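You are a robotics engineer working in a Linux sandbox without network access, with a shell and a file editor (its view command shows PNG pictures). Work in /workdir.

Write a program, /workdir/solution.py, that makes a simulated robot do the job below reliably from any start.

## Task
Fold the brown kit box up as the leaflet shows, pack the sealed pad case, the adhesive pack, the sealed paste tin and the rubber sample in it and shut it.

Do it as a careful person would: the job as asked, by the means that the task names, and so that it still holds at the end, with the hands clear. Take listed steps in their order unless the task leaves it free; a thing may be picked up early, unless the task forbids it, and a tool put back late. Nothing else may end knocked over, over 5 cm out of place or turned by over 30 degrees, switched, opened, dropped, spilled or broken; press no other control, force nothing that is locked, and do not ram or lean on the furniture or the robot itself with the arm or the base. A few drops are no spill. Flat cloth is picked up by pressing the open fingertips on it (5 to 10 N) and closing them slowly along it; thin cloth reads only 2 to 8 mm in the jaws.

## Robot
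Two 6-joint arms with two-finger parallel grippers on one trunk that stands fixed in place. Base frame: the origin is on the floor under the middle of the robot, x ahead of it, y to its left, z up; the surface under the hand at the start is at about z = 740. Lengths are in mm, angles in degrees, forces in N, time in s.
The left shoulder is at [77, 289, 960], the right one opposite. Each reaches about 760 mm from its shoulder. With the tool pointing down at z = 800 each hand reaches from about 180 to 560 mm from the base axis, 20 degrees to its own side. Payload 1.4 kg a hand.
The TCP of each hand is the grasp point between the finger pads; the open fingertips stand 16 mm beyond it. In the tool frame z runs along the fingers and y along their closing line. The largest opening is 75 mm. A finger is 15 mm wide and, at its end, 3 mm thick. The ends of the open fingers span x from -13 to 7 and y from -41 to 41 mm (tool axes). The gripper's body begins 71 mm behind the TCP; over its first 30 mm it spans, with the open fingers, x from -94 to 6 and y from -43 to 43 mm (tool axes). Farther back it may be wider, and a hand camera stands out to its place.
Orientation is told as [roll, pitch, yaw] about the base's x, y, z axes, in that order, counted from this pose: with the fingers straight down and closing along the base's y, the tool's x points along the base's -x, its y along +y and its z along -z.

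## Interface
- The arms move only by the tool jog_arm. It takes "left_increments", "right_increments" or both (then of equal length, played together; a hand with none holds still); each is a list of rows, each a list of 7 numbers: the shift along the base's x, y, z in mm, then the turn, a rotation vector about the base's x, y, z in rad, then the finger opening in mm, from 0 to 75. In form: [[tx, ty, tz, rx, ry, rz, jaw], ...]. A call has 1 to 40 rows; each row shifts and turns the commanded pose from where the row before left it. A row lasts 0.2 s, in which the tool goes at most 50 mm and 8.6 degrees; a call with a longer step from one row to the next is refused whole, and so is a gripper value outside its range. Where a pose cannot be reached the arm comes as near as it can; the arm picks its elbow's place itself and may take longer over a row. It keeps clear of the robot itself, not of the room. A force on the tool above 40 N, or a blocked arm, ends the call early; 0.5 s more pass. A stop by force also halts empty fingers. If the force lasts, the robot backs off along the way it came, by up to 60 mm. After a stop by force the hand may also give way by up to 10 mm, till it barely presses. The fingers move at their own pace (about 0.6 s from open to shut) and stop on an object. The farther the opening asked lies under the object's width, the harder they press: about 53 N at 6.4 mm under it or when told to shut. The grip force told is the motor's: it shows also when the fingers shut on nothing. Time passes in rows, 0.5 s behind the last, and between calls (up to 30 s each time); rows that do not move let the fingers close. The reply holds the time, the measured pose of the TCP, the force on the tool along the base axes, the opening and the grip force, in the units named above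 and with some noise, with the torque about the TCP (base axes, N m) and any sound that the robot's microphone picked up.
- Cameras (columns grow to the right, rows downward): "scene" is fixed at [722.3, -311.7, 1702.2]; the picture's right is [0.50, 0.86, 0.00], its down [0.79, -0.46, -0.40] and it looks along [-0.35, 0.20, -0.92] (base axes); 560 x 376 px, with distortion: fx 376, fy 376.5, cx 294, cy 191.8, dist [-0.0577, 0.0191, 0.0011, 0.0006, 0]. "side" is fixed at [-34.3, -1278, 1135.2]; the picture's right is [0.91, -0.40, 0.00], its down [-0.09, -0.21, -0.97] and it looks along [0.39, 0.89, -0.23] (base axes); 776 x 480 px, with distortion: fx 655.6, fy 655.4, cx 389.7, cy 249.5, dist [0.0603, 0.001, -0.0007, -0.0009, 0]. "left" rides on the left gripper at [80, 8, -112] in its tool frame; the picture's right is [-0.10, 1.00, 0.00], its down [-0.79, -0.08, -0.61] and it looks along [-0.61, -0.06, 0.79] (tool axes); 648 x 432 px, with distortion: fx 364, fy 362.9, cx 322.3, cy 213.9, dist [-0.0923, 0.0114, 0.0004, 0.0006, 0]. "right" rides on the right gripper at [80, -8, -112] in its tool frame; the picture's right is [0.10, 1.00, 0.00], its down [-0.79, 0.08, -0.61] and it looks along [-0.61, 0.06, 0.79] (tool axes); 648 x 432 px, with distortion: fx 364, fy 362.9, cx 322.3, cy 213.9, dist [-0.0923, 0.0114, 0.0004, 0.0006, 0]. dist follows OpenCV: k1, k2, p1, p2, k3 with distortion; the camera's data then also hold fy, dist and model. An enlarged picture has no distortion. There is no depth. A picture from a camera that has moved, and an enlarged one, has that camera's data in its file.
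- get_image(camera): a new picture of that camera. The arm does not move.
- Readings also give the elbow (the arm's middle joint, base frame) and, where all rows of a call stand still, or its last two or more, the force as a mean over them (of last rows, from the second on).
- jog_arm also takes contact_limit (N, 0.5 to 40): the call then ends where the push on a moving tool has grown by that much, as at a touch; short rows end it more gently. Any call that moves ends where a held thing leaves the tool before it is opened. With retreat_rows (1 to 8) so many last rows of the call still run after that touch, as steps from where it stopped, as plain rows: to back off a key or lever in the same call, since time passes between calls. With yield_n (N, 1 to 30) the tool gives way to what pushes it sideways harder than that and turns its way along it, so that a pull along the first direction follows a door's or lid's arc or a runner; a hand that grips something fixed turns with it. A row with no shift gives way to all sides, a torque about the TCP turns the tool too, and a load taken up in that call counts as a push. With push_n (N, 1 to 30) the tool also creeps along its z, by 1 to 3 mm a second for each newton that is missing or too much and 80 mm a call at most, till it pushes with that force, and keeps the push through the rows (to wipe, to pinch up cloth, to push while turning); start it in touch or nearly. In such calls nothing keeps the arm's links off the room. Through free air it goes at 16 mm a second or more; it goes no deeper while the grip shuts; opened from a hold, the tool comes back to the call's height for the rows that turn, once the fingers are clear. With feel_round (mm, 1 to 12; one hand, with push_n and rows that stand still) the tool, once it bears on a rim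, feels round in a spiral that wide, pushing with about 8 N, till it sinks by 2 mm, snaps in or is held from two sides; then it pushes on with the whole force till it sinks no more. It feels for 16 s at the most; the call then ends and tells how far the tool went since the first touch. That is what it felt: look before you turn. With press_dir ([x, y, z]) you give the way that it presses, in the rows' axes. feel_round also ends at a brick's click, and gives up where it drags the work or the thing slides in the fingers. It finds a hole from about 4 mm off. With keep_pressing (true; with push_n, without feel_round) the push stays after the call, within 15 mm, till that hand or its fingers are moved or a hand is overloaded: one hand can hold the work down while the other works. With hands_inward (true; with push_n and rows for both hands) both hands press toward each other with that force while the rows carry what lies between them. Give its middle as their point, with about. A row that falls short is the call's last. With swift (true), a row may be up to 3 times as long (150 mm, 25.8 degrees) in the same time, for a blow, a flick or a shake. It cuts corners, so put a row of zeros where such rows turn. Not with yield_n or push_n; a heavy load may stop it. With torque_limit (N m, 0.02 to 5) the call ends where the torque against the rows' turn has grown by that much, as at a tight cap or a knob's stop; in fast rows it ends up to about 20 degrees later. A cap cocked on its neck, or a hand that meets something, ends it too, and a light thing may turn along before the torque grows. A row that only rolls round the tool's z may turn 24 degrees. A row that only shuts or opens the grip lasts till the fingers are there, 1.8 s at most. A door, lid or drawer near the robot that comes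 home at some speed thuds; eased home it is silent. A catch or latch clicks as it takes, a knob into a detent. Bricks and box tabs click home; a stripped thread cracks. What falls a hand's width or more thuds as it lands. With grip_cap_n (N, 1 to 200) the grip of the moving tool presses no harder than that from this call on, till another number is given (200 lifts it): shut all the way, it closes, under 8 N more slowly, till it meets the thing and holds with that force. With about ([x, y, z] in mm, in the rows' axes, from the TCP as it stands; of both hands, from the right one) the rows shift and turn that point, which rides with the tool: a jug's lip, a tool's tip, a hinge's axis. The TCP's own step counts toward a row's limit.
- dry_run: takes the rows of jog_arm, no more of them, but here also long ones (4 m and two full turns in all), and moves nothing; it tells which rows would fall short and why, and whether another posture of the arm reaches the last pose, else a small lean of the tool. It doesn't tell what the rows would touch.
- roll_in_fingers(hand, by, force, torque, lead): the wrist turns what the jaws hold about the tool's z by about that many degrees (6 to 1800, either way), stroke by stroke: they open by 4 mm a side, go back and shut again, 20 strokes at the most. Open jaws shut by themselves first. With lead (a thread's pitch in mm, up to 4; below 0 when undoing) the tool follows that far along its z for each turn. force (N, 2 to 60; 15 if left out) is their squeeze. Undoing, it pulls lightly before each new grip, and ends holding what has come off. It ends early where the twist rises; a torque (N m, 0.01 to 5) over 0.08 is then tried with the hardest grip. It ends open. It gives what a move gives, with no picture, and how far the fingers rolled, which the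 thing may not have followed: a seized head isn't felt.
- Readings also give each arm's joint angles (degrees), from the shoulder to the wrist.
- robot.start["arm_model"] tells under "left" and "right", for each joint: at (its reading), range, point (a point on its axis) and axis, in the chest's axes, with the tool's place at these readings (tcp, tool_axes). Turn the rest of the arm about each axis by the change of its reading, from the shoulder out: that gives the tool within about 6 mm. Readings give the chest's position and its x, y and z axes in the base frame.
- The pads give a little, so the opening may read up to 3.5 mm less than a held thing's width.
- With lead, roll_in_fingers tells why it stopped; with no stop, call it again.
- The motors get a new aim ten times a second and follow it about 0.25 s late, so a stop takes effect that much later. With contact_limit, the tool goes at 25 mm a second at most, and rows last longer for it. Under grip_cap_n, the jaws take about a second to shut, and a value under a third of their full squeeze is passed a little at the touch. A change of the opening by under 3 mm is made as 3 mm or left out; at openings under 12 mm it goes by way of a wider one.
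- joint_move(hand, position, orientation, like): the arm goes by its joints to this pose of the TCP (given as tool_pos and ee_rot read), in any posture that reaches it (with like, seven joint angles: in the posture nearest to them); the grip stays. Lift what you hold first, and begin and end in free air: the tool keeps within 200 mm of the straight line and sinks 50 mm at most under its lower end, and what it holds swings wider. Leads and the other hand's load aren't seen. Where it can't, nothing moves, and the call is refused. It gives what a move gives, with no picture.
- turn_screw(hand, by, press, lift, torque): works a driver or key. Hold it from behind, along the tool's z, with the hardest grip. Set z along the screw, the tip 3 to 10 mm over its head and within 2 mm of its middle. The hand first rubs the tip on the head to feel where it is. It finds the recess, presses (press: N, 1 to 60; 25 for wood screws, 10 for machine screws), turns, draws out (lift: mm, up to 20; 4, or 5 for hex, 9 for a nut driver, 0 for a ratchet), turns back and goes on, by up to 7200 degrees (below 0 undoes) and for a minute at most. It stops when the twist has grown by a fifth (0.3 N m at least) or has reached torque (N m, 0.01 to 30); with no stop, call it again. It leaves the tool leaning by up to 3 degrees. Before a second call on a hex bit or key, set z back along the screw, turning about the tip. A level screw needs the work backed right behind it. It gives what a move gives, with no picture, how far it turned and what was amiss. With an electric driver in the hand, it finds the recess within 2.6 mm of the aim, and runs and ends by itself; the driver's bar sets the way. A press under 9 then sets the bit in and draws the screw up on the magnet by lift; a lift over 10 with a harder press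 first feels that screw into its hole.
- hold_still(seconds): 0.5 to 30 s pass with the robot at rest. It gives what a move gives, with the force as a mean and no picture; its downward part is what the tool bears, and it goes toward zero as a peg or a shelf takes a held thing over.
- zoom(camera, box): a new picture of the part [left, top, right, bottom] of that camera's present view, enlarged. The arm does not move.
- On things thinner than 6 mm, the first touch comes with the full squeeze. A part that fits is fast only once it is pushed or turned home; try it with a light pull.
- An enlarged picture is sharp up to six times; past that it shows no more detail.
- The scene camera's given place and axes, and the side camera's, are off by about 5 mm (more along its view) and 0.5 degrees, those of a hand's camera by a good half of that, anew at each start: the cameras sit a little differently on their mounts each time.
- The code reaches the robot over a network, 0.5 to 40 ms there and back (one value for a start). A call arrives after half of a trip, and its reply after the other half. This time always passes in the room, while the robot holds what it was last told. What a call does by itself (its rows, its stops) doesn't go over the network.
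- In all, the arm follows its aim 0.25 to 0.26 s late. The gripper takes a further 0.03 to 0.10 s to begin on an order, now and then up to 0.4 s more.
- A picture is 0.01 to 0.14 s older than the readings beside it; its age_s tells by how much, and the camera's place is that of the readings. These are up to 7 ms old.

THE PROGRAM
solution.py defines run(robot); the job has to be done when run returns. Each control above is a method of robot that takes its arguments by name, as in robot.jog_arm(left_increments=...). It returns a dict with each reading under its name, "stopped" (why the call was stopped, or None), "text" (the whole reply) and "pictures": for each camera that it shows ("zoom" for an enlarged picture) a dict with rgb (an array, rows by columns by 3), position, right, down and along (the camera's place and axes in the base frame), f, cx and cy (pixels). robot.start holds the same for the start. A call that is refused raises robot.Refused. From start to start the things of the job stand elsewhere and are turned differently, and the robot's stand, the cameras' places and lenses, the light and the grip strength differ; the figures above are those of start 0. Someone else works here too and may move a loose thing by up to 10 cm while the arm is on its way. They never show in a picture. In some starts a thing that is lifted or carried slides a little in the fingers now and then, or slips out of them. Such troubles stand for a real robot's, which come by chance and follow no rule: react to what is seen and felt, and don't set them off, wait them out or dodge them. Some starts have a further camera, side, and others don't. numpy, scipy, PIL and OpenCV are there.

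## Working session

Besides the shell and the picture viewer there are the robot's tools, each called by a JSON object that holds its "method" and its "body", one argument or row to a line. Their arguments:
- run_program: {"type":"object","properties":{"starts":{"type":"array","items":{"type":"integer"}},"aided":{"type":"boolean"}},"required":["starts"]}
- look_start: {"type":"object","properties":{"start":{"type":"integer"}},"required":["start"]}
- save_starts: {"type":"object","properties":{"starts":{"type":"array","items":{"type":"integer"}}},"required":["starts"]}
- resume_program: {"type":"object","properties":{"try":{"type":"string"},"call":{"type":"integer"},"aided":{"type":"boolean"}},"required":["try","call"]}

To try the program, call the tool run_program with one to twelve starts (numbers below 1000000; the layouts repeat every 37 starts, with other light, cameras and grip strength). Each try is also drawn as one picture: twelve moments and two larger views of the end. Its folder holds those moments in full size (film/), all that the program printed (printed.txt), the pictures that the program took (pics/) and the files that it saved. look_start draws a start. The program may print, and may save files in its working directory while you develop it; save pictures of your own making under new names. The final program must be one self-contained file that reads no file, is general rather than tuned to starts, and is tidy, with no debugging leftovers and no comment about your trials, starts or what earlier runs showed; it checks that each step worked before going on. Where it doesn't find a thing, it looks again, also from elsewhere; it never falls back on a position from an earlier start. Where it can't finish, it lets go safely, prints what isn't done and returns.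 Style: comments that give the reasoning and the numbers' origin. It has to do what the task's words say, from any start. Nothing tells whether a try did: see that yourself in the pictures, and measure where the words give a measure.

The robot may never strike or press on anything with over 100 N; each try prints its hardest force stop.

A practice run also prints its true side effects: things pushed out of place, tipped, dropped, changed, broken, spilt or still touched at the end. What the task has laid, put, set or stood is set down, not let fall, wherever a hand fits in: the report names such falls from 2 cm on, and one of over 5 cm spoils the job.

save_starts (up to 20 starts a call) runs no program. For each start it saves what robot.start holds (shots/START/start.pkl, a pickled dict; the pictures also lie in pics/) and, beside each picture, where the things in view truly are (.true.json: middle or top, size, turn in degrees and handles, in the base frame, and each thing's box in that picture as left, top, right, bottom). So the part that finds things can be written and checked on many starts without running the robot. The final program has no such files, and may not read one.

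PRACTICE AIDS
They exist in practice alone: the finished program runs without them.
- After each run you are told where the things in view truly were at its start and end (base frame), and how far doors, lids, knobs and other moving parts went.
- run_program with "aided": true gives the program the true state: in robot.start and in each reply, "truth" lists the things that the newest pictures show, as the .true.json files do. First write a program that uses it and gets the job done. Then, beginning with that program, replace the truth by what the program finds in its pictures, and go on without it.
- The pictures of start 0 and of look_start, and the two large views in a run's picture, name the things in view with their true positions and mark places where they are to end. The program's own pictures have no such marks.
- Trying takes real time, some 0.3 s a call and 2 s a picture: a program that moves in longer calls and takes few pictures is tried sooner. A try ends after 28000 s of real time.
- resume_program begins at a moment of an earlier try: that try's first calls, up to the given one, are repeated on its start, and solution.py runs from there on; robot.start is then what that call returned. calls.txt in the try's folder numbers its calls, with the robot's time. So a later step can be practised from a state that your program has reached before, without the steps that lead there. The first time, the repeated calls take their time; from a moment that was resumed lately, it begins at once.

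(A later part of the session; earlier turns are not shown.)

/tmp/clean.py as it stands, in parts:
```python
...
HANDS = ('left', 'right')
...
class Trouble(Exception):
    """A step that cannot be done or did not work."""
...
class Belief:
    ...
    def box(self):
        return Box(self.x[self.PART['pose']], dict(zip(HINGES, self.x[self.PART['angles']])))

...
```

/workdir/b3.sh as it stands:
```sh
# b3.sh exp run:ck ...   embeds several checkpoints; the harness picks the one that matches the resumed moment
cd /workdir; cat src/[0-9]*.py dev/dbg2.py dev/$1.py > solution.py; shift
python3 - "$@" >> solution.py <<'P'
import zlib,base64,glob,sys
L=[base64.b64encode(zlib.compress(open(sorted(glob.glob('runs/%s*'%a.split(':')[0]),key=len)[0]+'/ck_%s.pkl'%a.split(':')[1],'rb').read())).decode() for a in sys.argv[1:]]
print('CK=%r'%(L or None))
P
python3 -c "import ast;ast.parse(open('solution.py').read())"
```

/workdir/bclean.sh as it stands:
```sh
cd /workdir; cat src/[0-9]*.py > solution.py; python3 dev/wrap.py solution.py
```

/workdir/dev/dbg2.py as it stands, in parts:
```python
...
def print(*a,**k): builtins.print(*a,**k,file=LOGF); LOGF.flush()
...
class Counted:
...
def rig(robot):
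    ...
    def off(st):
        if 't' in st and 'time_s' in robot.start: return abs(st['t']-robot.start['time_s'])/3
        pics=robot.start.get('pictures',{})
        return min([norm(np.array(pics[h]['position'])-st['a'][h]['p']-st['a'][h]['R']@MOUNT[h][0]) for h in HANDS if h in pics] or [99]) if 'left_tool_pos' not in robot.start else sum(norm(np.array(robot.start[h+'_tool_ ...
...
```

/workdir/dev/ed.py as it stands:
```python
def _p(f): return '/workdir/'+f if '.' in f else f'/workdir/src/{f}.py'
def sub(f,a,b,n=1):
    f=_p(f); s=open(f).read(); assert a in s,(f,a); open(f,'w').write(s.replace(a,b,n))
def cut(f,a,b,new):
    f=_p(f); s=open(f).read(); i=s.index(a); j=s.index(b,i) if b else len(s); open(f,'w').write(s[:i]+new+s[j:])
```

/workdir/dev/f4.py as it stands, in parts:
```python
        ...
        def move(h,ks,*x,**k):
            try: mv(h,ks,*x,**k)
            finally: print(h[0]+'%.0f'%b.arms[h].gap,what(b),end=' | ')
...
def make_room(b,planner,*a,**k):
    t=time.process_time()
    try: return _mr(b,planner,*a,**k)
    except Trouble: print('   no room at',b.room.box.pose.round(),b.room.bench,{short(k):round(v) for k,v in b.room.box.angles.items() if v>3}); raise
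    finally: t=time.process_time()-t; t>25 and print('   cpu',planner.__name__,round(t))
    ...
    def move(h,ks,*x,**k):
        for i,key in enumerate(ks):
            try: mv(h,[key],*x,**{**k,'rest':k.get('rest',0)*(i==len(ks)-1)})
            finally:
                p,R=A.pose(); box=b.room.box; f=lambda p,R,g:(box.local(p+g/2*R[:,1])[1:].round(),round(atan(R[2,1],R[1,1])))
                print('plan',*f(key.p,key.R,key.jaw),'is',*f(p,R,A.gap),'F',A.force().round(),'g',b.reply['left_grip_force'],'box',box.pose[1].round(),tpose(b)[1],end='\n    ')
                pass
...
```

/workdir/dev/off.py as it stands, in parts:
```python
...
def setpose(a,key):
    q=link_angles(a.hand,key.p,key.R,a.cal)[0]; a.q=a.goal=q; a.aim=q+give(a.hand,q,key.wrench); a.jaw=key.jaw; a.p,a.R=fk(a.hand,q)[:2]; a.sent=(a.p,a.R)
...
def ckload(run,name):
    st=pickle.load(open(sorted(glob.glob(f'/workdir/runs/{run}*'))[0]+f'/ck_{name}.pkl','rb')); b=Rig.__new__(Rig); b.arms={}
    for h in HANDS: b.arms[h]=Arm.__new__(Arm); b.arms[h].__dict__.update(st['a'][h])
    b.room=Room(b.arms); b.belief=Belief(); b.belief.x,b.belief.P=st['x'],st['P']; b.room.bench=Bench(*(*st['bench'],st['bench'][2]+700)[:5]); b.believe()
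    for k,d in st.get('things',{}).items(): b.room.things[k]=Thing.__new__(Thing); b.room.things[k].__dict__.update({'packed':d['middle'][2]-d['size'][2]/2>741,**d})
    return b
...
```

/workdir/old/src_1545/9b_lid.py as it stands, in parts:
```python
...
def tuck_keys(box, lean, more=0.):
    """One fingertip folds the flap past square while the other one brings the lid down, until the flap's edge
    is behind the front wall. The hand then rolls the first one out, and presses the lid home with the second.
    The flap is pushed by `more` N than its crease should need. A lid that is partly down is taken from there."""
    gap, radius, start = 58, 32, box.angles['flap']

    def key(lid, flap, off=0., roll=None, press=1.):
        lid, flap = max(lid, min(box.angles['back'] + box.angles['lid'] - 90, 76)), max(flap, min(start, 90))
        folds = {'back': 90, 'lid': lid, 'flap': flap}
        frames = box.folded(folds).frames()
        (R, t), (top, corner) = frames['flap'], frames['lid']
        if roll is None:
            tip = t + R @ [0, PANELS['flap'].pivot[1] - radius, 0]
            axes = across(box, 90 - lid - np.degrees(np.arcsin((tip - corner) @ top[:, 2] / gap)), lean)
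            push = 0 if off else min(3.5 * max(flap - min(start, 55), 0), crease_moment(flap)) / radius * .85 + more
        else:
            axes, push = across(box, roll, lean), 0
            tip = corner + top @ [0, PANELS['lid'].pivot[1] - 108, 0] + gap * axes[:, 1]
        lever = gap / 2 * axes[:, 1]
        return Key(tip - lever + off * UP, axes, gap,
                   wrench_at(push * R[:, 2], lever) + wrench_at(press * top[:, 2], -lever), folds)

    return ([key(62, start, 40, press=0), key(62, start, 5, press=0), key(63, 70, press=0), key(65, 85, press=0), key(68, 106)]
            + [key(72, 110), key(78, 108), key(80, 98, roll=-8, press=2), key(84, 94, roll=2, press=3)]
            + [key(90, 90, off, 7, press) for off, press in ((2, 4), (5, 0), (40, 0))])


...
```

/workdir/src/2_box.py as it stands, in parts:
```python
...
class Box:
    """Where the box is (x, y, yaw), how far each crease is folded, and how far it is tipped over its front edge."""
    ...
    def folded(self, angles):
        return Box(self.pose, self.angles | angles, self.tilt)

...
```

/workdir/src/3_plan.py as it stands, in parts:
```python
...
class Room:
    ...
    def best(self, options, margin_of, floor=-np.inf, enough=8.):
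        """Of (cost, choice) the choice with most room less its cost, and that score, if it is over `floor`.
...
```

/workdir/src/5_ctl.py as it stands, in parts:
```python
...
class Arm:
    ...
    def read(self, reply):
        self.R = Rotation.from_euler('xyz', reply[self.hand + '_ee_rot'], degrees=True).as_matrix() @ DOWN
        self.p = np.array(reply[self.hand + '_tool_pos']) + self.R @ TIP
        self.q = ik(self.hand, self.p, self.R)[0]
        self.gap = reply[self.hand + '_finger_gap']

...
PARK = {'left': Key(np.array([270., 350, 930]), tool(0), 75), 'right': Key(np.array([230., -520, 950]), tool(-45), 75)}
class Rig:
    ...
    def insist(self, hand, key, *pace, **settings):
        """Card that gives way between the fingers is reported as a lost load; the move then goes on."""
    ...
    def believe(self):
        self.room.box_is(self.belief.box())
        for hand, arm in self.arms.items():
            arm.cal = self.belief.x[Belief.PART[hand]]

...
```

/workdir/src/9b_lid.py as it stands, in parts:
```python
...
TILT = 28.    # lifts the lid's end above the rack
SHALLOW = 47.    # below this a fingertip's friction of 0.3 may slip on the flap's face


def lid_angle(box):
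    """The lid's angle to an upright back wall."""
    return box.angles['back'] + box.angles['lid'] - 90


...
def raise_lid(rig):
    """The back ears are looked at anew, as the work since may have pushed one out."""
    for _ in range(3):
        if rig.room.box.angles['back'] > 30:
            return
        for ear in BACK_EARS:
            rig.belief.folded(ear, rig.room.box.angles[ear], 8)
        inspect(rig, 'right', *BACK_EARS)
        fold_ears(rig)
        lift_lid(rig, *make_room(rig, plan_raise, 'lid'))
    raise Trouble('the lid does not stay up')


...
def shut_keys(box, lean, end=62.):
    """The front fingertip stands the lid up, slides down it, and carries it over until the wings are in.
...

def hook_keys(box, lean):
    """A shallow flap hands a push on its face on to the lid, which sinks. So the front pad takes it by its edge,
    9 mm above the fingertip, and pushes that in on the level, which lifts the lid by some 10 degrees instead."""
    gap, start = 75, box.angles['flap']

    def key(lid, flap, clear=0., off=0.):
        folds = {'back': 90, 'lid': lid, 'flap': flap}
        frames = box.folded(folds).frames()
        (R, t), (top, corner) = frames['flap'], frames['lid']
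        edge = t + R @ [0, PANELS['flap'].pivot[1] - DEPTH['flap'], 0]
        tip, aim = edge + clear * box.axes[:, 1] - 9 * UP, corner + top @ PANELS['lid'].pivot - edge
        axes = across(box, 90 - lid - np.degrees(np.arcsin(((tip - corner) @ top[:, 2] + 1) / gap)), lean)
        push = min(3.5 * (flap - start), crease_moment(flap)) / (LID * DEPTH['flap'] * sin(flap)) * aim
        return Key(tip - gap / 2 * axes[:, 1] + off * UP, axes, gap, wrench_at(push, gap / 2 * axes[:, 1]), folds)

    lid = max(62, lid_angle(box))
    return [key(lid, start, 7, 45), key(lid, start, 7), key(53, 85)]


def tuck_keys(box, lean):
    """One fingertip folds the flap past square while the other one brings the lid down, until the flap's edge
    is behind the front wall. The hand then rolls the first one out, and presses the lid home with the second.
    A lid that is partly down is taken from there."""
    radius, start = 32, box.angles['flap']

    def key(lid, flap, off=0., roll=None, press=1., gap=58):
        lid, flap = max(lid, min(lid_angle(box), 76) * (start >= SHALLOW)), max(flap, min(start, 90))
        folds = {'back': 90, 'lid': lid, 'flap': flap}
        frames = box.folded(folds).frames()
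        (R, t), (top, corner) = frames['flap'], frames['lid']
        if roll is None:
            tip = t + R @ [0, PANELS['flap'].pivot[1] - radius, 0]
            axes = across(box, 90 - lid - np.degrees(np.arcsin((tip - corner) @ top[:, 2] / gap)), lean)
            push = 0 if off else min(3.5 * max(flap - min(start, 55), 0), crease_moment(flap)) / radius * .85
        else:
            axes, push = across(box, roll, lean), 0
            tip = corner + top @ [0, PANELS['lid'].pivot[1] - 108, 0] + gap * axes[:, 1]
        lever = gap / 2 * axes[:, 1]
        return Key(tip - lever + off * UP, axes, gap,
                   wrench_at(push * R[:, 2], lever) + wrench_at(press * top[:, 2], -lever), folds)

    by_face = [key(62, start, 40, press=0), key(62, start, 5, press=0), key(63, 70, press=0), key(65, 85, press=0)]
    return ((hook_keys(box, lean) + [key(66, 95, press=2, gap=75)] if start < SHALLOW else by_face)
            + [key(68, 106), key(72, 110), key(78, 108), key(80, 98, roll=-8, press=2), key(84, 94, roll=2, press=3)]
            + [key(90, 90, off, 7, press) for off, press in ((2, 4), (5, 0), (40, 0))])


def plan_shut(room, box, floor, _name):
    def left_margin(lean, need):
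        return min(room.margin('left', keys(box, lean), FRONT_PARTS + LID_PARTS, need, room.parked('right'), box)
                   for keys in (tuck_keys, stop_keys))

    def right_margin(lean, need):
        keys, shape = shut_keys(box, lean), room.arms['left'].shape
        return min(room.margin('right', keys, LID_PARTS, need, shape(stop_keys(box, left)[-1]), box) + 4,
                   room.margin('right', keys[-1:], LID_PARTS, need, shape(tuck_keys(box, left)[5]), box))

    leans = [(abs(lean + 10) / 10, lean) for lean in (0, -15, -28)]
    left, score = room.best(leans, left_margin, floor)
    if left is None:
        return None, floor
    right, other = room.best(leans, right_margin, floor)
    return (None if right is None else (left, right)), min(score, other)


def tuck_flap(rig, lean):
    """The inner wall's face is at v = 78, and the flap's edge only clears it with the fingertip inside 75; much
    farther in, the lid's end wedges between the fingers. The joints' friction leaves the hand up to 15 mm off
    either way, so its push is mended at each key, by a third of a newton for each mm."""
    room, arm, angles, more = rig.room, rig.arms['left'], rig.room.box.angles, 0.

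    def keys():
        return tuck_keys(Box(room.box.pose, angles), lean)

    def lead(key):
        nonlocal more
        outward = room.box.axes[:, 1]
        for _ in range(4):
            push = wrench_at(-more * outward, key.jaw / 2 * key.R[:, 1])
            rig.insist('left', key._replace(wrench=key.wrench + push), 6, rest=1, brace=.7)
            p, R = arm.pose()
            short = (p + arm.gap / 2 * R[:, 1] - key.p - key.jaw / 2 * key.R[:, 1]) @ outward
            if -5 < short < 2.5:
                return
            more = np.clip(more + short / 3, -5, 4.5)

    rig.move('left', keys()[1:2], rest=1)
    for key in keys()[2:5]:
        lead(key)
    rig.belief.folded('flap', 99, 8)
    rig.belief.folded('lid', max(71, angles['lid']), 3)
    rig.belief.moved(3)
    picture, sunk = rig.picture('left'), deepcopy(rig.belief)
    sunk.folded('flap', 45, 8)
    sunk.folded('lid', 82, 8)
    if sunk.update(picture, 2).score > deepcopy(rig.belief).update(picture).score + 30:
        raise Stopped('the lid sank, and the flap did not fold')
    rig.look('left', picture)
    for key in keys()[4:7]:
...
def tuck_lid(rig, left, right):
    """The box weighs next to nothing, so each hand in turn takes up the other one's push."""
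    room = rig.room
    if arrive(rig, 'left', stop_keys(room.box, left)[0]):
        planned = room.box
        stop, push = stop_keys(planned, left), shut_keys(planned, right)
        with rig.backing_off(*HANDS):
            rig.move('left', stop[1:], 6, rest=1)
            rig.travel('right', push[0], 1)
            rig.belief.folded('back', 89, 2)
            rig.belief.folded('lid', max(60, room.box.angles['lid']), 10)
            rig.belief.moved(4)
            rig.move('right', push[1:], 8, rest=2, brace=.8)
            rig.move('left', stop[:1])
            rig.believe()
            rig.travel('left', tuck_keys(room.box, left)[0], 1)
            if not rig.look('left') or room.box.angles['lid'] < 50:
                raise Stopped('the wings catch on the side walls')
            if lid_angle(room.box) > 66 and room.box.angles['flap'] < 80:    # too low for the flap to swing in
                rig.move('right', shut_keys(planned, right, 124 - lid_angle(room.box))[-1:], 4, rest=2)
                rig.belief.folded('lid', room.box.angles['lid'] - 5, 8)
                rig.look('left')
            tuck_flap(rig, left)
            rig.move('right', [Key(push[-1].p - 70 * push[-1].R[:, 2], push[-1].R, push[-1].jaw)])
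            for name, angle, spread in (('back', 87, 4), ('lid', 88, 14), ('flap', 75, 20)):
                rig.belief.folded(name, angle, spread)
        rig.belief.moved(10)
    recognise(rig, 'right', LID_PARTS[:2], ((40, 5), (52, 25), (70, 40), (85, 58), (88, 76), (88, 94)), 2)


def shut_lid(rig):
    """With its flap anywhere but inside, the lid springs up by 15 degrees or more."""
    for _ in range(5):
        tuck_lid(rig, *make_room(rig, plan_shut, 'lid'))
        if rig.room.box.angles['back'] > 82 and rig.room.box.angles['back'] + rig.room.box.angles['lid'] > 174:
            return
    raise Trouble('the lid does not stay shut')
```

```bash
cd /workdir; cat runs/112_start175/log.txt | cut -c1-200
```

```text
tuck_lid -28 -15 n792 [ 398. -129.    1.]
    l0 38,-1,42 | r58 90,62,42 | l0 90,62,42 | l58 90,88,27 | l58 90,73,33 | r58 90,72,34 |    look 807 scene 0.93 lid:37/48~1 flap:69/35~16 back:59/50~1
   look 809 right 0.87 flap:39/35~2 lid:43/48~2
=> 50,48,35 d 1 0 -1 t1541
tuck_lid -28 -15 n811 [ 400. -127.    0.]
    l0 50,48,35 | r58 89,63,35 | l0 89,64,35 |    look 821 left 0.73 back:96/89~1 nbe:92/98~1 lid:54/64~2 fbe:90/95~0
l74 89,64,35 | plan [109. 116.] -5 is [103. 118.] -5 F [ 3. -2. -5.] g 0.1 box -128.0 -128.0
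    l74 87,61,67 | plan [ 75. 111.] -10 is [ 85. 110.] -7 F [ 2. -7. -3.] g 2.7 box -128.0 -128.0
    l74 89,50,128 | plan [ 75. 111.] -10 is [ 48. 113.] -14 F [ 2. -6. -3.] g 1.4 box -128.0 -117.0
    l74 83,60,90 | plan [ 75. 111.] -10 is [ 75. 109.] -8 F [ 2. -2. -5.] g 0.6 box -128.0 -117.0
    l74 86,79,67 | plan [74. 91.] -3 is [91. 83.] 2 F [ 1. -0. -2.] g 0.6 box -128.0 -117.0
    l74 86,78,82 | plan [74. 91.] -3 is [78. 84.] 0 F [ 2. -4. -4.] g 1.0 box -128.0 -123.0
    l74 86,77,94 | plan [74. 91.] -3 is [74. 85.] -1 F [ 2. -5. -4.] g 1.9 box -128.0 -123.0
    l58 86,78,113 | plan [69. 84.] -12 is [69. 83.] -11 F [ 4. -8. -4.] g 2.4 box -128.0 -124.0
       look 830 left 0.83 flap:94/113~1 back:95/86~1 lid:65/78~1
l58 86,78,113 | plan [69. 84.] -12 is [65. 83.] -12 F [ 4. -6. -2.] g 2.1 box -124.0 -124.0
      ! 832 move left: r 3 (left): the arm was blocked (hand on something outside); the comm
l58 87,82,100 | plan [69. 73.] -16 is [70. 70.] -14 F [0. 0. 0.] g 0.8 box -124.0 -124.0
    Backing off. left hand: stopped in row 3 (left hand): the arm was blocked (hand on something outside); the commanded pose is now the measured one
l75 86,77,86 | l75 86,70,85 | r75 85,70,84 | r75 85,70,84 |    look 841 scene 0.85 lid:33/47~2 flap:94/67~1
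   look 843 right 0.91 flap:94/67~1
   look 845 right 0.92 flap:94/67~1
=> 50,47,67 d 15 7 8 t1618
tuck_lid -28 -15 n845 [ 416. -121.    8.]
    l0 36,34,61 | r58 91,52,61 | l0 91,52,61 |    look 855 left 0.78 flap:97/67~1 back:96/88~1 lid:46/57~1 nbe:92/97~1 fbe:90/95~0
Backing off. the wings catch on the side walls
l75 88,58,67 | l75 88,58,67 | r75 87,59,67 | r75 78,56,67 |    look 862 scene 0.91 lid:32/48~2 flap:97/67~1
   look 864 right 0.76 lid:31/48~2 back:62/50~1 flap:97/67~1
=> 50,48,67 d 1 1 -1 t1674
== shut front=90 top=89 inner=90 back=50 lid=48 flap=67 near=90 nfe=90 nbe=95 nw=91 far=90 ffe=90 fbe=90 fw=88 [ 416. -122.    7.] [ 416. -122.    7.] 
CK 8 864 t1674
DONE front=90 top=89 inner=90 back=50 lid=48 flap=67 near=90 nfe=90 nbe=95 nw=91 far=90 ffe=90 fbe=90 fw=88
```

```bash
cd /workdir; cat > /tmp/e6.py <<'E'
exec(open('/workdir/dev/ed.py').read())
cut('9b_lid','def hook_keys(','def tuck_keys(','')
sub('9b_lid',"SHALLOW = 47.    # below this a fingertip's friction of 0.3 may slip on the flap's face\n",'')
sub('9b_lid',"    radius, start = 32, box.angles['flap']","    gap, radius, start = 58, 32, box.angles['flap']")
sub('9b_lid',"press=1., gap=58):","press=1.):")
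sub('9b_lid',"min(lid_angle(box), 76) * (start >= SHALLOW))","min(lid_angle(box), 76))")
cut('9b_lid',"    by_face = [","            + [key(90, 90, off",'''    return ([key(62, start, 40, press=0), key(62, start, 5, press=0), key(63, 70, press=0), key(65, 85, press=0), key(68, 106)]
            + [key(72, 110), key(78, 108), key(80, 98, roll=-8, press=2), key(84, 94, roll=2, press=3)]
''')
sub('9b_lid',"either way, so its push is mended at each key, by a third of a newton for each mm.","either way, so its push is mended key by key, by 0.3 N for each mm.")
sub('9b_lid',"more = np.clip(more + short / 3, -5, 4.5)","more = np.clip(more + .3 * short, -4, 4)")
sub('9b_lid',"""    rig.move('left', keys()[1:2], rest=1)
    for key in keys()[2:5]:
        lead(key)
""","""    rig.move('left', keys()[1:2], rest=1)
    for key in keys()[2:4]:
        rig.move('left', [key], 6, rest=1, brace=.7)
    lead(keys()[4])
""")
sub('9b_lid',"        for _ in range(4):\n            push","        for _ in range(3):\n            push")
sub('9b_lid',"rig.insist('left', key._replace(wrench=key.wrench + push), 6, rest=1, brace=.7)","rig.move('left', [key._replace(wrench=key.wrench + push)], 6, rest=1, brace=.7)")
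sub('9b_lid',"""    leans = [(abs(lean + 10) / 10, lean) for lean in (0, -15, -28)]
    left, score = room.best(leans, left_margin, floor)
""","""    # Leaning far, a fingertip meets the flap with its bare corner instead of its pad, and tends to slip.
    left, score = room.best([(1, 0), (.5, -15), (10, -28)], left_margin, floor)
""")
sub('9b_lid',"room.best(leans, right_margin, floor)","room.best([(1, 0), (.5, -15), (2, -28)], right_margin, floor)")
sub('9b_lid',"room.box.angles['lid'] < 50:","lid_angle(room.box) < 48:")
cut('9b_lid','def shut_lid(',None,'''def shut_lid(rig):
    """With its flap anywhere but inside, the lid springs up by 15 degrees or more."""
    for _ in range(5):
        tuck_lid(rig, *make_room(rig, plan_shut, 'lid'))
        if rig.room.box.angles['back'] > 82 and lid_angle(rig.room.box) > 84:
            return
        if lid_angle(rig.room.box) < 40:    # wide open, so the flap has sprung back too
            rig.belief.folded('flap', 55, 12)
            rig.believe()
    raise Trouble('the lid does not stay shut')
''')
E
python3 /tmp/e6.py; diff old/src_1545/9b_lid.py src/9b_lid.py; grep -n "def best" -A22 src/3_plan.py
cat > /tmp/t3.py <<'E'
exec(open('/workdir/dev/off.py').read())
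import sys
class Stop(Exception): pass
def shift(rig,way,grip):
    print('   shift',np.round(way),grip); rig.room.box=Box(way[-1],rig.room.box.angles)
for r in sys.argv[1:]:
    b=ckload(r,'7'); b.reply={}
    for h in HANDS: setpose(b.arms[h],PARK[h])
    t=time.time(); print(r,b.room.box.pose,plan_shut(b.room,b.room.box,-np.inf,'lid')); print('   ->',make_room(b,plan_shut,'lid'),round(time.time()-t))
E
python3 /tmp/t3.py 107_start175 107_start171 106_start125 106_start126 107_start180 & python3 /tmp/t3.py 102_start110 102_start81 102_start99 102_start93 107_start169 > /tmp/o2; wait; cat /tmp/o2
```

```text
9a10,14
> def lid_angle(box):
>     """The lid's angle to an upright back wall."""
>     return box.angles['back'] + box.angles['lid'] - 90
> 
> 
104c109
< def shut_keys(box, lean):
---
> def shut_keys(box, lean, end=62.):
118c123
<     return keys + [key(90, max(42, lid), 50, 2, 20), key(90, max(42, lid), 50, 2, 75), key(90, 62, 50, 1.8, 75), key(90, 62, 50, 1.8, None)]
---
>     return keys + [key(90, max(42, lid), 50, 2, 20), key(90, max(42, lid), 50, 2, 75), key(90, end, 50, 1.8, 75), key(90, end, 50, 1.8, None)]
121c126
< def tuck_keys(box, lean, more=0.):
---
> def tuck_keys(box, lean):
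124c129
<     The flap is pushed by `more` N than its crease should need. A lid that is partly down is taken from there."""
---
>     A lid that is partly down is taken from there."""
128c133
<         lid, flap = max(lid, min(box.angles['back'] + box.angles['lid'] - 90, 76)), max(flap, min(start, 90))
---
>         lid, flap = max(lid, min(lid_angle(box), 76)), max(flap, min(start, 90))
135c140
<             push = 0 if off else min(3.5 * max(flap - min(start, 55), 0), crease_moment(flap)) / radius * .85 + more
---
>             push = 0 if off else min(3.5 * max(flap - min(start, 55), 0), crease_moment(flap)) / radius * .85
158,159c163,164
<     leans = [(abs(lean + 10) / 10, lean) for lean in (0, -15, -28)]
<     left, score = room.best(leans, left_margin, floor)
---
>     # Leaning far, a fingertip meets the flap with its bare corner instead of its pad, and tends to slip.
>     left, score = room.best([(1, 0), (.5, -15), (10, -28)], left_margin, floor)
162c167
<     right, other = room.best(leans, right_margin, floor)
---
>     right, other = room.best([(1, 0), (.5, -15), (2, -28)], right_margin, floor)
167,186c172,208
<     """The inner wall's face is at v = 78, and the flap's edge only clears it with the fingertip inside 75. The
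<     joints' friction and the sliding box leave it up to 9 mm short of its aim; each mm takes half a newton more."""
<     room, arm, more = rig.room, rig.arms['left'], 0.
<     box = room.box
<     rig.move('left', tuck_keys(box, lean)[1:2], rest=1)
<     for first in (2, 4, 4):
<         rig.move('left', tuck_keys(box, lean, more)[first:5], 6, rest=2, brace=.7)
<         rig.belief.folded('flap', 99, 8)
<         rig.belief.folded('lid', max(71, box.angles['lid']), 3)
<         rig.belief.moved(3)
<         rig.look('left')
<         p, R = arm.pose()
<         short = room.box.local(p + arm.gap / 2 * R[:, 1])[1] - 70.5
<         more = np.clip(more + .45 * short, 0, 4.5)
<         if short < 2.5:
<             break
<     rig.move('left', tuck_keys(box, lean, more)[5:7], 6, brace=.7)
<     keys = tuck_keys(Box(room.box.pose, box.angles), lean)
<     rig.move('left', keys[7:10], 6, rest=5, brace=.7)
<     rig.move('left', keys[10:])
---
>     """The inner wall's face is at v = 78, and the flap's edge only clears it with the fingertip inside 75; much
>     farther in, the lid's end wedges between the fingers. The joints' friction leaves the hand up to 15 mm off
>     either way, so its push is mended key by key, by 0.3 N for each mm."""
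>     room, arm, angles, more = rig.room, rig.arms['left'], rig.room.box.angles, 0.
> 
>     def keys():
>         return tuck_keys(Box(room.box.pose, angles), lean)
> 
>     def lead(key):
>         nonlocal more
>         outward = room.box.axes[:, 1]
>         for _ in range(3):
>             push = wrench_at(-more * outward, key.jaw / 2 * key.R[:, 1])
>             rig.move('left', [key._replace(wrench=key.wrench + push)], 6, rest=1, brace=.7)
>             p, R = arm.pose()
>             short = (p + arm.gap / 2 * R[:, 1] - key.p - key.jaw / 2 * key.R[:, 1]) @ outward
>             if -5 < short < 2.5:
>                 return
>             more = np.clip(more + .3 * short, -4, 4)
> 
>     rig.move('left', keys()[1:2], rest=1)
>     for key in keys()[2:4]:
>         rig.move('left', [key], 6, rest=1, brace=.7)
>     lead(keys()[4])
>     rig.belief.folded('flap', 99, 8)
>     rig.belief.folded('lid', max(71, angles['lid']), 3)
>     rig.belief.moved(3)
>     picture, sunk = rig.picture('left'), deepcopy(rig.belief)
>     sunk.folded('flap', 45, 8)
>     sunk.folded('lid', 82, 8)
>     if sunk.update(picture, 2).score > deepcopy(rig.belief).update(picture).score + 30:
>         raise Stopped('the lid sank, and the flap did not fold')
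>     rig.look('left', picture)
>     for key in keys()[4:7]:
>         lead(key)
>     rig.move('left', keys()[7:10], 6, rest=5, brace=.7)
>     rig.move('left', keys()[10:])
193c215,216
<         stop, push = stop_keys(room.box, left), shut_keys(room.box, right)
---
>         planned = room.box
>         stop, push = stop_keys(planned, left), shut_keys(planned, right)
204c227
<             if not rig.look('left') or room.box.angles['lid'] < 50:
---
>             if not rig.look('left') or lid_angle(room.box) < 48:
205a229,232
>             if lid_angle(room.box) > 66 and room.box.angles['flap'] < 80:    # too low for the flap to swing in
>                 rig.move('right', shut_keys(planned, right, 124 - lid_angle(room.box))[-1:], 4, rest=2)
>                 rig.belief.folded('lid', room.box.angles['lid'] - 5, 8)
>                 rig.look('left')
218c245
<         if rig.room.box.angles['back'] > 82 and rig.room.box.angles['back'] + rig.room.box.angles['lid'] > 174:
---
>         if rig.room.box.angles['back'] > 82 and lid_angle(rig.room.box) > 84:
219a247,249
>         if lid_angle(rig.room.box) < 40:    # wide open, so the flap has sprung back too
>             rig.belief.folded('flap', 55, 12)
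>             rig.believe()
194:    def best(self, options, margin_of, floor=-np.inf, enough=8.):
195-        """Of (cost, choice) the choice with most room less its cost, and that score, if it is over `floor`.
196-        Room beyond `enough` is no gain; the model is a little stout, so 4 mm less than none will do.
197-        The more has gone wrong, the more the costs are shaken, so that other ways get their turn."""
198-        options = [(cost + self.unrest * self.random.random(), choice) for cost, choice in options]
199-        chosen, score = None, floor
200-        for cost, choice in sorted(options, key=lambda option: option[0]):
201-            if enough - cost <= score:
202-                break
203-            margin = margin_of(choice, max(min(score + cost, (score + cost) / 4), -4))
204-            if margin > -4 and min(margin, 4 * margin, enough) - cost > score:
205-                chosen, score = choice, min(margin, 4 * margin, enough) - cost
206-        return chosen, score
107_start175 [ 398.2 -128.6    0.8] ((-28, -15), np.float64(-4.670235958795956))
   shift [[400. -79.   1.]] ('near', 0, 1, 0)
   -> (-15, 0) 1
107_start171 [399.2 -99.3   0.1] ((-28, -15), -2.0)
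   shift [[397. -41.   0.]] ('near', 0, 1, 0)
   -> (-15, 0) 1
106_start125 [446.8 -49.3 -23.9] ((-28, 0), -2.0)
   shift [[456. -49.   0.]
 [456. -18.   0.]] ('near', 0, 1, 0)
   -> (-15, 0) 1
106_start126 [429.6 -49.9 -24.4] ((-28, -15), -2.0)
   shift [[430. -54. -24.]
 [413. -54.   0.]] ('near', 0, 1, 0)
   -> (-15, -15) 0
107_start180 [ 374.  -131.5   -0.5] ((-15, 0), np.float64(-8.869143120743578))
   shift [[ 355. -131.   -0.]
 [ 355. -124.   -0.]] ('far', 0, 1, 0)
   -> (-15, 0) 0
102_start110 [ 394.7 -187.1   -0.5] (None, -inf)
   shift [[396. -90.  -1.]] ('near', 0, 1, 0)
   -> (-15, -15) 1
102_start81 [ 319.1 -154.3    0.9] (None, -inf)
   shift [[ 356. -154.    1.]
 [ 356.  -77.    1.]] ('far', 0, -1, 0)
   -> (-15, 0) 1
102_start99 [ 440.3 -134.2   -0.7] ((-28, -15), np.float64(-22.700643225964846))
   shift [[ 430. -134.   -1.]
 [ 430.  -36.   -1.]] ('near', 0, 1, 0)
   -> (-15, 0) 1
102_start93 [ 421.7 -166.7   -0.1] (None, -inf)
   shift [[ 401. -167.   -0.]
 [ 401.  -84.   -0.]] ('near', 0, 1, 0)
   -> (-15, -15) 1
107_start169 [ 327.8 -148.5    1.4] (None, -inf)
   shift [[ 320. -149.    1.]
 [ 320.  -92.    1.]] ('far', 0, -1, 0)
   -> (0, 0) 1
```

```bash
cd /workdir; python3 - <<'E'
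exec(open('/workdir/dev/ed.py').read())
sub('9b_lid',"shut_keys(planned, right, 124 - lid_angle(room.box))","shut_keys(planned, right, max(124 - lid_angle(room.box), 48))")
E
sh b3.sh f2 107_start175:7
```

```text
(no output)
```

{"method": "resume_program", "body": {
  "try": "107_start175",
  "call": 792,
  "aided": true
}}

```text
start 175: the program ran to its end; ended at 1579 s after 47 calls; force stops 0; side effects: none; picture: runs/113_start175/film.png
truly, at the start (base frame, mm): brown kit box middle [498.0, -229.0, 741.0], turned 156.0 degrees; sealed pad case middle [506.0, 41.0, 749.0], turned -11.0 degrees; brown kit box inside top [497.0, -231.0, 743.0], turned 156.0 degrees; adhesive pack middle [625.0, 90.0, 750.0], turned -74.0 degrees; sealed paste tin middle [421.0, 51.0, 749.0], turned -6.0 degrees; rubber sample middle [390.0, 137.0, 749.0], turned 82.0 degrees; brown kit box right back ear middle [345.0, -284.0, 741.0], turned to 0.0 degrees (shut 90.0, open 0.0); brown kit box right side middle [390.0, -181.0, 741.0], turned to 0.0 degrees (shut 90.0, open 0.0); brown kit box back wall middle [452.0, -333.0, 741.0], turned to -0.0 degrees (shut 90.0, open 0.0); brown kit box right lid wing middle [308.0, -391.0, 741.0], turned to 0.0 degrees (shut 90.0, open 0.0); brown kit box right front ear middle [436.0, -79.0, 741.0], turned to -0.0 degrees (shut 90.0, open 0.0); brown kit box lid middle [408.0, -432.0, 741.0], turned to -0.0 degrees (shut 90.0, open 0.0); brown kit box front wall middle [544.0, -126.0, 741.0], turned to -0.0 degrees (shut 90.0, open 0.0); brown kit box wall top middle [556.0, -99.0, 741.0], turned to -0.0 degrees (shut 90.0, open 0.0); brown kit box left back ear middle [560.0, -380.0, 741.0], turned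 to 0.0 degrees (shut 90.0, open 0.0); brown kit box inner wall middle [568.0, -72.0, 741.0], turned to -0.0 degrees (shut 90.0, open 0.0)
truly, at the end (base frame, mm): brown kit box middle [401.0, -82.0, 741.0], turned -179.0 degrees; sealed pad case middle [361.0, -52.0, 752.0], turned -67.0 degrees; brown kit box inside top [401.0, -84.0, 743.0], turned -179.0 degrees; sealed paste tin middle [357.0, -116.0, 752.0], turned -39.0 degrees; bored stopper middle [480.0, -618.0, 762.0], turned -90.0 degrees; bored stopper middle [480.0, -688.0, 762.0], turned -90.0 degrees; ageing tube middle [565.0, -618.0, 803.0], turned -90.0 degrees; bored stopper middle [480.0, -758.0, 762.0], turned -90.0 degrees; brown kit box wall top middle [399.0, 1.0, 795.0], turned to 89.9 degrees (shut 90.0, open 0.0); ageing tube middle [565.0, -688.0, 803.0], turned -90.0 degrees; brown kit box front wall middle [399.0, 5.0, 768.0], turned to 89.5 degrees (shut 90.0, open 0.0); tube board middle [520.0, -688.0, 759.0], turned -90.0 degrees; brown kit box inner wall middle [399.0, -2.0, 768.0], turned to 89.4 degrees (shut 90.0, open 0.0); brown kit box lid flap middle [399.0, -7.0, 766.0], turned to 85.6 degrees (shut 90.0, open 0.0); brown kit box right back ear middle [340.0, -165.0, 768.0], turned to 92.6 degrees (shut 90.0, open 0.0); brown kit box left front ear middle [462.0, 2.0, 768.0], turned to 89.6 degrees (shut 90.0, open 0.0)
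truly, parts that move: brown kit box right back ear turns from 90 (shut) to 0 (open) degrees: 0 at the start, 0 to 92.6 on the way, 92.6 at the end; brown kit box right side turns from 90 (shut) to 0 (open) degrees: 0 at the start, 0 to 90.2 on the way, 90 at the end; brown kit box back wall turns from 90 (shut) to 0 (open) degrees: -0 at the start, -0 to 90.5 on the way, 88.1 at the end; brown kit box right lid wing turns from 90 (shut) to 0 (open) degrees: 0 at the start, 0 to 92.9 on the way, 92.8 at the end; brown kit box right front ear turns from 90 (shut) to 0 (open) degrees: -0 at the start, -0 to 89.6 on the way, 89.6 at the end; brown kit box lid turns from 90 (shut) to 0 (open) degrees: -0 at the start, -0.8 to 94.2 on the way, 94.2 at the end; brown kit box front wall turns from 90 (shut) to 0 (open) degrees: -0 at the start, -0 to 89.5 on the way, 89.5 at the end; brown kit box wall top turns from 90 (shut) to 0 (open) degrees: -0 at the start, -0 to 90.4 on the way, 89.9 at the end
DONE front=90 top=90 inner=89 back=88 lid=94 flap=86 near=90 nfe=90 nbe=93 nw=93 far=90 ffe=90 fbe=91 fw=88
```

```bash
cd /workdir; cat runs/113_start175/log.txt | cut -c1-200; cp -r src old/src_1745; sh bclean.sh; wc solution.py; head -30 solution.py; python3 -c "import solution"
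```

```text
shift [400. -79.   1.] ('near', 0, 1, 0) | 74/0/89 2/57/90 2/57/89 2/57/90 75/0/90 75/0/90 => 90 d 1 47 0 t1507
tuck_lid -15 0 n806 [396. -82.   2.]
    l0 37,-1,42 | r58 90,56,42 | l0 90,56,42 | l58 90,60,42 | plan [ 89. 130.] 6 is [ 88. 129.] 6 F [1. 0. 0.] g 0.1 box -77.0 -83.0
    l58 90,66,58 | plan [ 83. 108.] -5 is [ 86. 103.] -5 F [ 1. -2.  0.] g 0.2 box -77.0 -82.0
    l58 90,68,73 | plan [79. 97.] -10 is [81. 93.] -9 F [ 1. -3.  1.] g 1.1 box -77.0 -82.0
    l58 90,69,94 | plan [69. 84.] -12 is [70. 84.] -12 F [ 2. -7. -7.] g 1.6 box -77.0 -82.0
    l58 90,69,104 | plan [69. 84.] -12 is [70. 83.] -12 F [ 1. -4. -3.] g 1.7 box -81.0 -82.0
    l58 90,74,107 | plan [69. 73.] -16 is [71. 71.] -15 F [ 1. -4.  2.] g 1.2 box -81.0 -82.0
    l58 90,80,108 | plan [71. 57.] -22 is [71. 54.] -22 F [ 0. -2.  4.] g 0.6 box -81.0 -82.0
    l59 89,80,98 | plan [77. 67.] -8 is [75. 66.] -9 F [ 0.  1. -3.] g 3.2 box -81.0 -82.0
    l58 89,87,92 | plan [79. 70.] 2 is [77. 65.] 2 F [-0.  1. -0.] g 0.2 box -81.0 -82.0
    l58 89,93,87 | plan [79. 65.] 7 is [79. 59.] 7 F [-0.  1. -1.] g 0.1 box -81.0 -82.0
    l58 89,93,87 | plan [79. 68.] 7 is [77. 67.] 7 F [-0.  0.  3.] g 0.0 box -81.0 -82.0
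    l58 89,93,87 | plan [ 79. 103.] 7 is [ 77. 100.] 7 F [-0.  1.  5.] g 0.1 box -81.0 -82.0
    r58 88,94,86 |    look 835 right 0.92 nw:81/93~1 flap:66/86~3
=> 88,94,86 d 1 1 0 t1572
== shut front=90 top=90 inner=89 back=88 lid=94 flap=86 near=90 nfe=90 nbe=93 nw=93 far=90 ffe=90 fbe=91 fw=88 [398. -81.   1.] [401. -82.   1.] 
CK 8 835 t1572
DONE front=90 top=90 inner=89 back=88 lid=94 flap=86 near=90 nfe=90 nbe=93 nw=93 far=90 ffe=90 fbe=91 fw=88
still long: []
  2714  17715 134290 solution.py
"""Folds the kit box, packs the four things in it and shuts it.

Lengths are in mm, angles in degrees, forces in N, moments in N mm.
"""
from collections import namedtuple
from contextlib import contextmanager, suppress
from copy import copy, deepcopy
from itertools import product

import cv2
import numpy as np
from scipy.optimize import least_squares
from scipy.spatial.distance import cdist
from scipy.spatial.transform import Rotation

HANDS = ('left', 'right')
SIDE = {'left': 1, 'right': -1}
OTHER = {'left': 'right', 'right': 'left'}
TABLE = 740.
EX, EY, UP = np.eye(3)


class Trouble(Exception):
    """A step that cannot be done or did not work."""


class Stopped(Trouble):
    """A move was ended early."""
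```

{"method": "run_program", "body": {
  "starts": [185,186,187,188,189,190,191,192,193,194,195,196],
  "aided": false
}}

```text
start 185: the program ran to its end; ended at 1924 s after 811 calls; force stops 1, the hardest at 40 N; side effects: none; picture: runs/114_start185/film.png
truly, at the start (base frame, mm): brown kit box middle [434.0, -173.0, 741.0], turned -178.0 degrees; sealed pad case middle [630.0, 55.0, 749.0], turned 165.0 degrees; brown kit box inside top [434.0, -175.0, 743.0], turned -178.0 degrees; adhesive pack middle [535.0, 100.0, 750.0], turned -12.0 degrees; sealed paste tin middle [349.0, 86.0, 749.0], turned -170.0 degrees; rubber sample middle [425.0, 120.0, 749.0], turned 32.0 degrees; brown kit box right side middle [316.0, -178.0, 741.0], turned to 0.0 degrees (shut 90.0, open 0.0); brown kit box back wall middle [438.0, -286.0, 741.0], turned to -0.0 degrees (shut 90.0, open 0.0); brown kit box right back ear middle [321.0, -291.0, 741.0], turned to 0.0 degrees (shut 90.0, open 0.0); brown kit box front wall middle [429.0, -60.0, 741.0], turned to -0.0 degrees (shut 90.0, open 0.0); brown kit box right front ear middle [311.0, -66.0, 741.0], turned to -0.0 degrees (shut 90.0, open 0.0); brown kit box wall top middle [428.0, -30.0, 741.0], turned to -0.0 degrees (shut 90.0, open 0.0); brown kit box inner wall middle [426.0, -1.0, 741.0], turned to -0.0 degrees (shut 90.0, open 0.0); brown kit box left side middle [552.0, -168.0, 741.0], turned to 0.0 degrees (shut 90.0, open 0.0); brown kit box left back ear middle [556.0, -281.0, 741.0], turned to 0.0 degrees (shut 90.0, open 0.0); brown kit box lid middle [443.0, -394.0, 741.0], turned to 0.0 degrees (shut 90.0, open 0.0)
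truly, at the end (base frame, mm): brown kit box middle [424.0, -127.0, 742.0], turned -177.0 degrees; sealed pad case middle [584.0, 162.0, 749.0], turned 150.0 degrees; brown kit box inside top [424.0, -129.0, 743.0], turned -177.0 degrees; adhesive pack middle [535.0, 100.0, 750.0], turned -12.0 degrees; sealed paste tin middle [344.0, 130.0, 749.0], turned -153.0 degrees; rubber sample middle [425.0, 120.0, 749.0], turned 32.0 degrees; brown kit box right lid wing middle [349.0, -356.0, 762.0], turned to 94.6 degrees (shut 90.0, open 0.0); bored stopper middle [430.0, -618.0, 762.0], turned -90.0 degrees; brown kit box lid flap middle [439.0, -443.0, 759.0], turned to 52.0 degrees (shut 90.0, open 0.0); bored stopper middle [430.0, -688.0, 762.0], turned -90.0 degrees; ageing tube middle [515.0, -618.0, 803.0], turned -90.0 degrees; brown kit box lid middle [434.0, -348.0, 741.0], turned to 0.0 degrees (shut 90.0, open 0.0); bored stopper middle [430.0, -758.0, 762.0], turned -90.0 degrees; ageing tube middle [515.0, -688.0, 803.0], turned -90.0 degrees; tube board middle [470.0, -688.0, 759.0], turned -90.0 degrees; brown kit box right back ear middle [361.0, -213.0, 773.0], turned to 91.9 degrees (shut 90.0, open 0.0)
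truly, parts that move: brown kit box right side turns from 90 (shut) to 0 (open) degrees: 0 at the start, 0 to 128.5 on the way, 80 at the end; brown kit box back wall turns from 90 (shut) to 0 (open) degrees: -0 at the start, -1.8 to 1.7 on the way, -0 at the end; brown kit box right back ear turns from 90 (shut) to 0 (open) degrees: 0 at the start, -0.5 to 165.3 on the way, 91.9 at the end; brown kit box front wall turns from 90 (shut) to 0 (open) degrees: -0 at the start, -0.2 to 90.5 on the way, 49.3 at the end; brown kit box right front ear turns from 90 (shut) to 0 (open) degrees: -0 at the start, -0.6 to 149.1 on the way, 83.5 at the end; brown kit box wall top turns from 90 (shut) to 0 (open) degrees: -0 at the start, -0 to 98.5 on the way, 51 at the end; brown kit box inner wall turns from 90 (shut) to 0 (open) degrees: -0 at the start, -0 to 110.3 on the way, 58.7 at the end; brown kit box left side turns from 90 (shut) to 0 (open) degrees: 0 at the start, 0 to 146.2 on the way, 86.6 at the end
Backing off. right hand: stopped in row 4 (right hand): the held thing left the tool; the commanded pose is now the measured one
Backing off. right hand: stopped in row 3 (right hand): the force on the tool passed its limit at 40 N (the readings are from after the stop); the commanded pose is now the measured one
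Backing off. the inner wall did not go down
Backing off. right hand: right hand out of reach, approached as far as the arm can: row 3 (row 3: the arm would meet the other arm; short by 4.0 mm and 0.0 degrees)
Backing off. right hand: right hand out of reach, approached as far as the arm can: row 4 (row 4: the arm would meet the other arm; short by 10.0 mm and 0.0 degrees)
Beginning the step anew: no room for the hands (near wing)
Beginning the step anew: no room for the hands (far wing)
Beginning the step anew: the box is not to be seen
Beginning the step anew: no room for the hands (far wing)
Stopped: no room for the hands (far wing). Not done: fold the wings and the flap, raise the lid, pack the four things, shut the lid

start 186: the program ran to its end; ended at 1855 s after 950 calls; force stops 1, the hardest at 40 N; side effects: none; picture: runs/114_start186/film.png
truly, at the start (base frame, mm): brown kit box middle [487.0, -228.0, 741.0], turned -161.0 degrees; sealed pad case middle [615.0, 25.0, 749.0], turned 4.0 degrees; brown kit box inside top [488.0, -230.0, 743.0], turned -161.0 degrees; adhesive pack middle [528.0, 100.0, 750.0], turned 77.0 degrees; sealed paste tin middle [696.0, 97.0, 749.0], turned -62.0 degrees; rubber sample middle [408.0, 78.0, 749.0], turned -39.0 degrees; brown kit box right front ear middle [339.0, -161.0, 741.0], turned to -0.0 degrees (shut 90.0, open 0.0); brown kit box inner wall middle [430.0, -65.0, 741.0], turned to -0.0 degrees (shut 90.0, open 0.0); brown kit box wall top middle [440.0, -93.0, 741.0], turned to -0.0 degrees (shut 90.0, open 0.0); brown kit box front wall middle [450.0, -121.0, 741.0], turned to -0.0 degrees (shut 90.0, open 0.0); brown kit box right side middle [376.0, -267.0, 741.0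], turned to 0.0 degrees (shut 90.0, open 0.0); brown kit box right back ear middle [413.0, -374.0, 741.0], turned to 0.0 degrees (shut 90.0, open 0.0); brown kit box left front ear middle [562.0, -83.0, 741.0], turned to -0.0 degrees (shut 90.0, open 0.0)
truly, at the end (base frame, mm): brown kit box middle [403.0, -86.0, 741.0], turned -180.0 degrees; sealed pad case middle [363.0, -54.0, 752.0], turned -87.0 degrees; brown kit box inside top [403.0, -87.0, 743.0], turned -180.0 degrees; adhesive pack middle [437.0, -125.0, 753.0], turned 0.0 degrees; sealed paste tin middle [364.0, -123.0, 752.0], turned -159.0 degrees; rubber sample middle [438.0, -54.0, 752.0], turned -30.0 degrees; bored stopper middle [480.0, -618.0, 762.0], turned -90.0 degrees; bored stopper middle [480.0, -688.0, 762.0], turned -90.0 degrees; ageing tube middle [565.0, -618.0, 803.0], turned -90.0 degrees; brown kit box right front ear middle [341.0, -3.0, 768.0], turned to 89.6 degrees (shut 90.0, open 0.0); bored stopper middle [480.0, -758.0, 762.0], turned -90.0 degrees; brown kit box wall top middle [403.0, -2.0, 795.0], turned to 89.5 degrees (shut 90.0, open 0.0); brown kit box front wall middle [403.0, 1.0, 768.0], turned to 89.5 degrees (shut 90.0, open 0.0); ageing tube middle [565.0, -688.0, 803.0], turned -90.0 degrees; tube board middle [520.0, -688.0, 759.0], turned -90.0 degrees; brown kit box inner wall middle [403.0, -6.0, 768.0], turned to 89.8 degrees (shut 90.0, open 0.0)
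truly, parts that move: brown kit box right front ear turns from 90 (shut) to 0 (open) degrees: -0 at the start, -0.1 to 149.1 on the way, 89.6 at the end; brown kit box inner wall turns from 90 (shut) to 0 (open) degrees: -0 at the start, -0 to 111 on the way, 89.8 at the end; brown kit box wall top turns from 90 (shut) to 0 (open) degrees: -0 at the start, -0.1 to 98.3 on the way, 89.5 at the end; brown kit box front wall turns from 90 (shut) to 0 (open) degrees: -0 at the start, -0.5 to 90.5 on the way, 89.5 at the end; brown kit box right side turns from 90 (shut) to 0 (open) degrees: 0 at the start, 0 to 122.6 on the way, 90.3 at the end; brown kit box right back ear turns from 90 (shut) to 0 (open) degrees: 0 at the start, -0.9 to 165.6 on the way, 91.2 at the end; brown kit box left front ear turns from 90 (shut) to 0 (open) degrees: -0 at the start, -28.8 to 149.3 on the way, 89.6 at the end; brown kit box back wall turns from 90 (shut) to 0 (open) degrees: -0 at the start, -1.6 to 90.5 on the way, 87.9 at the end
Backing off. no free way for the right hand
Backing off. no free way for the right hand
Backing off. left hand: stopped in row 2 (left hand): the force on the tool passed its limit at 40 N (the readings are from after the stop); the commanded pose is now the measured one
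The box is folded, packed and shut.

start 187: the program ran to its end; ended at 1572 s after 827 calls; force stops 0; side effects: none; picture: runs/114_start187/film.png
truly, at the start (base frame, mm): brown kit box middle [380.0, -113.0, 741.0], turned -169.0 degrees; sealed pad case middle [457.0, 150.0, 749.0], turned -32.0 degrees; brown kit box inside top [380.0, -115.0, 743.0], turned -169.0 degrees; adhesive pack middle [468.0, 217.0, 750.0], turned 0.0 degrees; sealed paste tin middle [298.0, 150.0, 749.0], turned -46.0 degrees; rubber sample middle [366.0, 211.0, 749.0], turned 94.0 degrees; brown kit box right front ear middle [242.0, -26.0, 741.0], turned to -0.0 degrees (shut 90.0, open 0.0); brown kit box right side middle [264.0, -136.0, 741.0], turned to 0.0 degrees (shut 90.0, open 0.0); brown kit box front wall middle [358.0, -2.0, 741.0], turned to -0.0 degrees (shut 90.0, open 0.0); brown kit box wall top middle [352.0, 27.0, 741.0], turned to -0.0 degrees (shut 90.0, open 0.0); brown kit box inner wall middle [347.0, 56.0, 741.0], turned to -0.0 degrees (shut 90.0, open 0.0); brown kit box right back ear middle [285.0, -246.0, 741.0], turned to 0.0 degrees (shut 90.0, open 0.0); brown kit box left front ear middle [474.0, 20.0, 741.0], turned to -0.0 degrees (shut 90.0, open 0.0); brown kit box back wall middle [401.0, -225.0, 741.0], turned to -0.0 degrees (shut 90.0, open 0.0); brown kit box left side middle [496.0, -91.0, 741.0], turned to 0.0 degrees (shut 90.0, open 0.0); brown kit box left back ear middle [517.0, -201.0, 741.0], turned to 0.0 degrees (shut 90.0, open 0.0)
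truly, at the end (base frame, mm): brown kit box middle [388.0, -203.0, 741.0], turned 157.0 degrees; sealed pad case middle [337.0, -218.0, 752.0], turned -114.0 degrees; brown kit box inside top [387.0, -205.0, 743.0], turned 157.0 degrees; adhesive pack middle [360.0, -156.0, 753.0], turned -23.0 degrees; sealed paste tin middle [407.0, -251.0, 752.0], turned -53.0 degrees; rubber sample middle [431.0, -187.0, 752.0], turned 88.0 degrees; bored stopper middle [380.0, -518.0, 762.0], turned -90.0 degrees; bored stopper middle [380.0, -588.0, 762.0], turned -90.0 degrees; bored stopper middle [380.0, -658.0, 762.0], turned -90.0 degrees; ageing tube middle [465.0, -518.0, 803.0], turned -90.0 degrees; ageing tube middle [465.0, -588.0, 803.0], turned -90.0 degrees; tube board middle [420.0, -588.0, 759.0], turned -90.0 degrees; ageing tube middle [465.0, -658.0, 803.0], turned -90.0 degrees; brown kit box back wall middle [353.0, -284.0, 768.0], turned to 87.8 degrees (shut 90.0, open 0.0); brown kit box right back ear middle [298.0, -256.0, 768.0], turned to 89.5 degrees (shut 90.0, open 0.0); brown kit box left back ear middle [412.0, -304.0, 768.0], turned to 89.5 degrees (shut 90.0, open 0.0)
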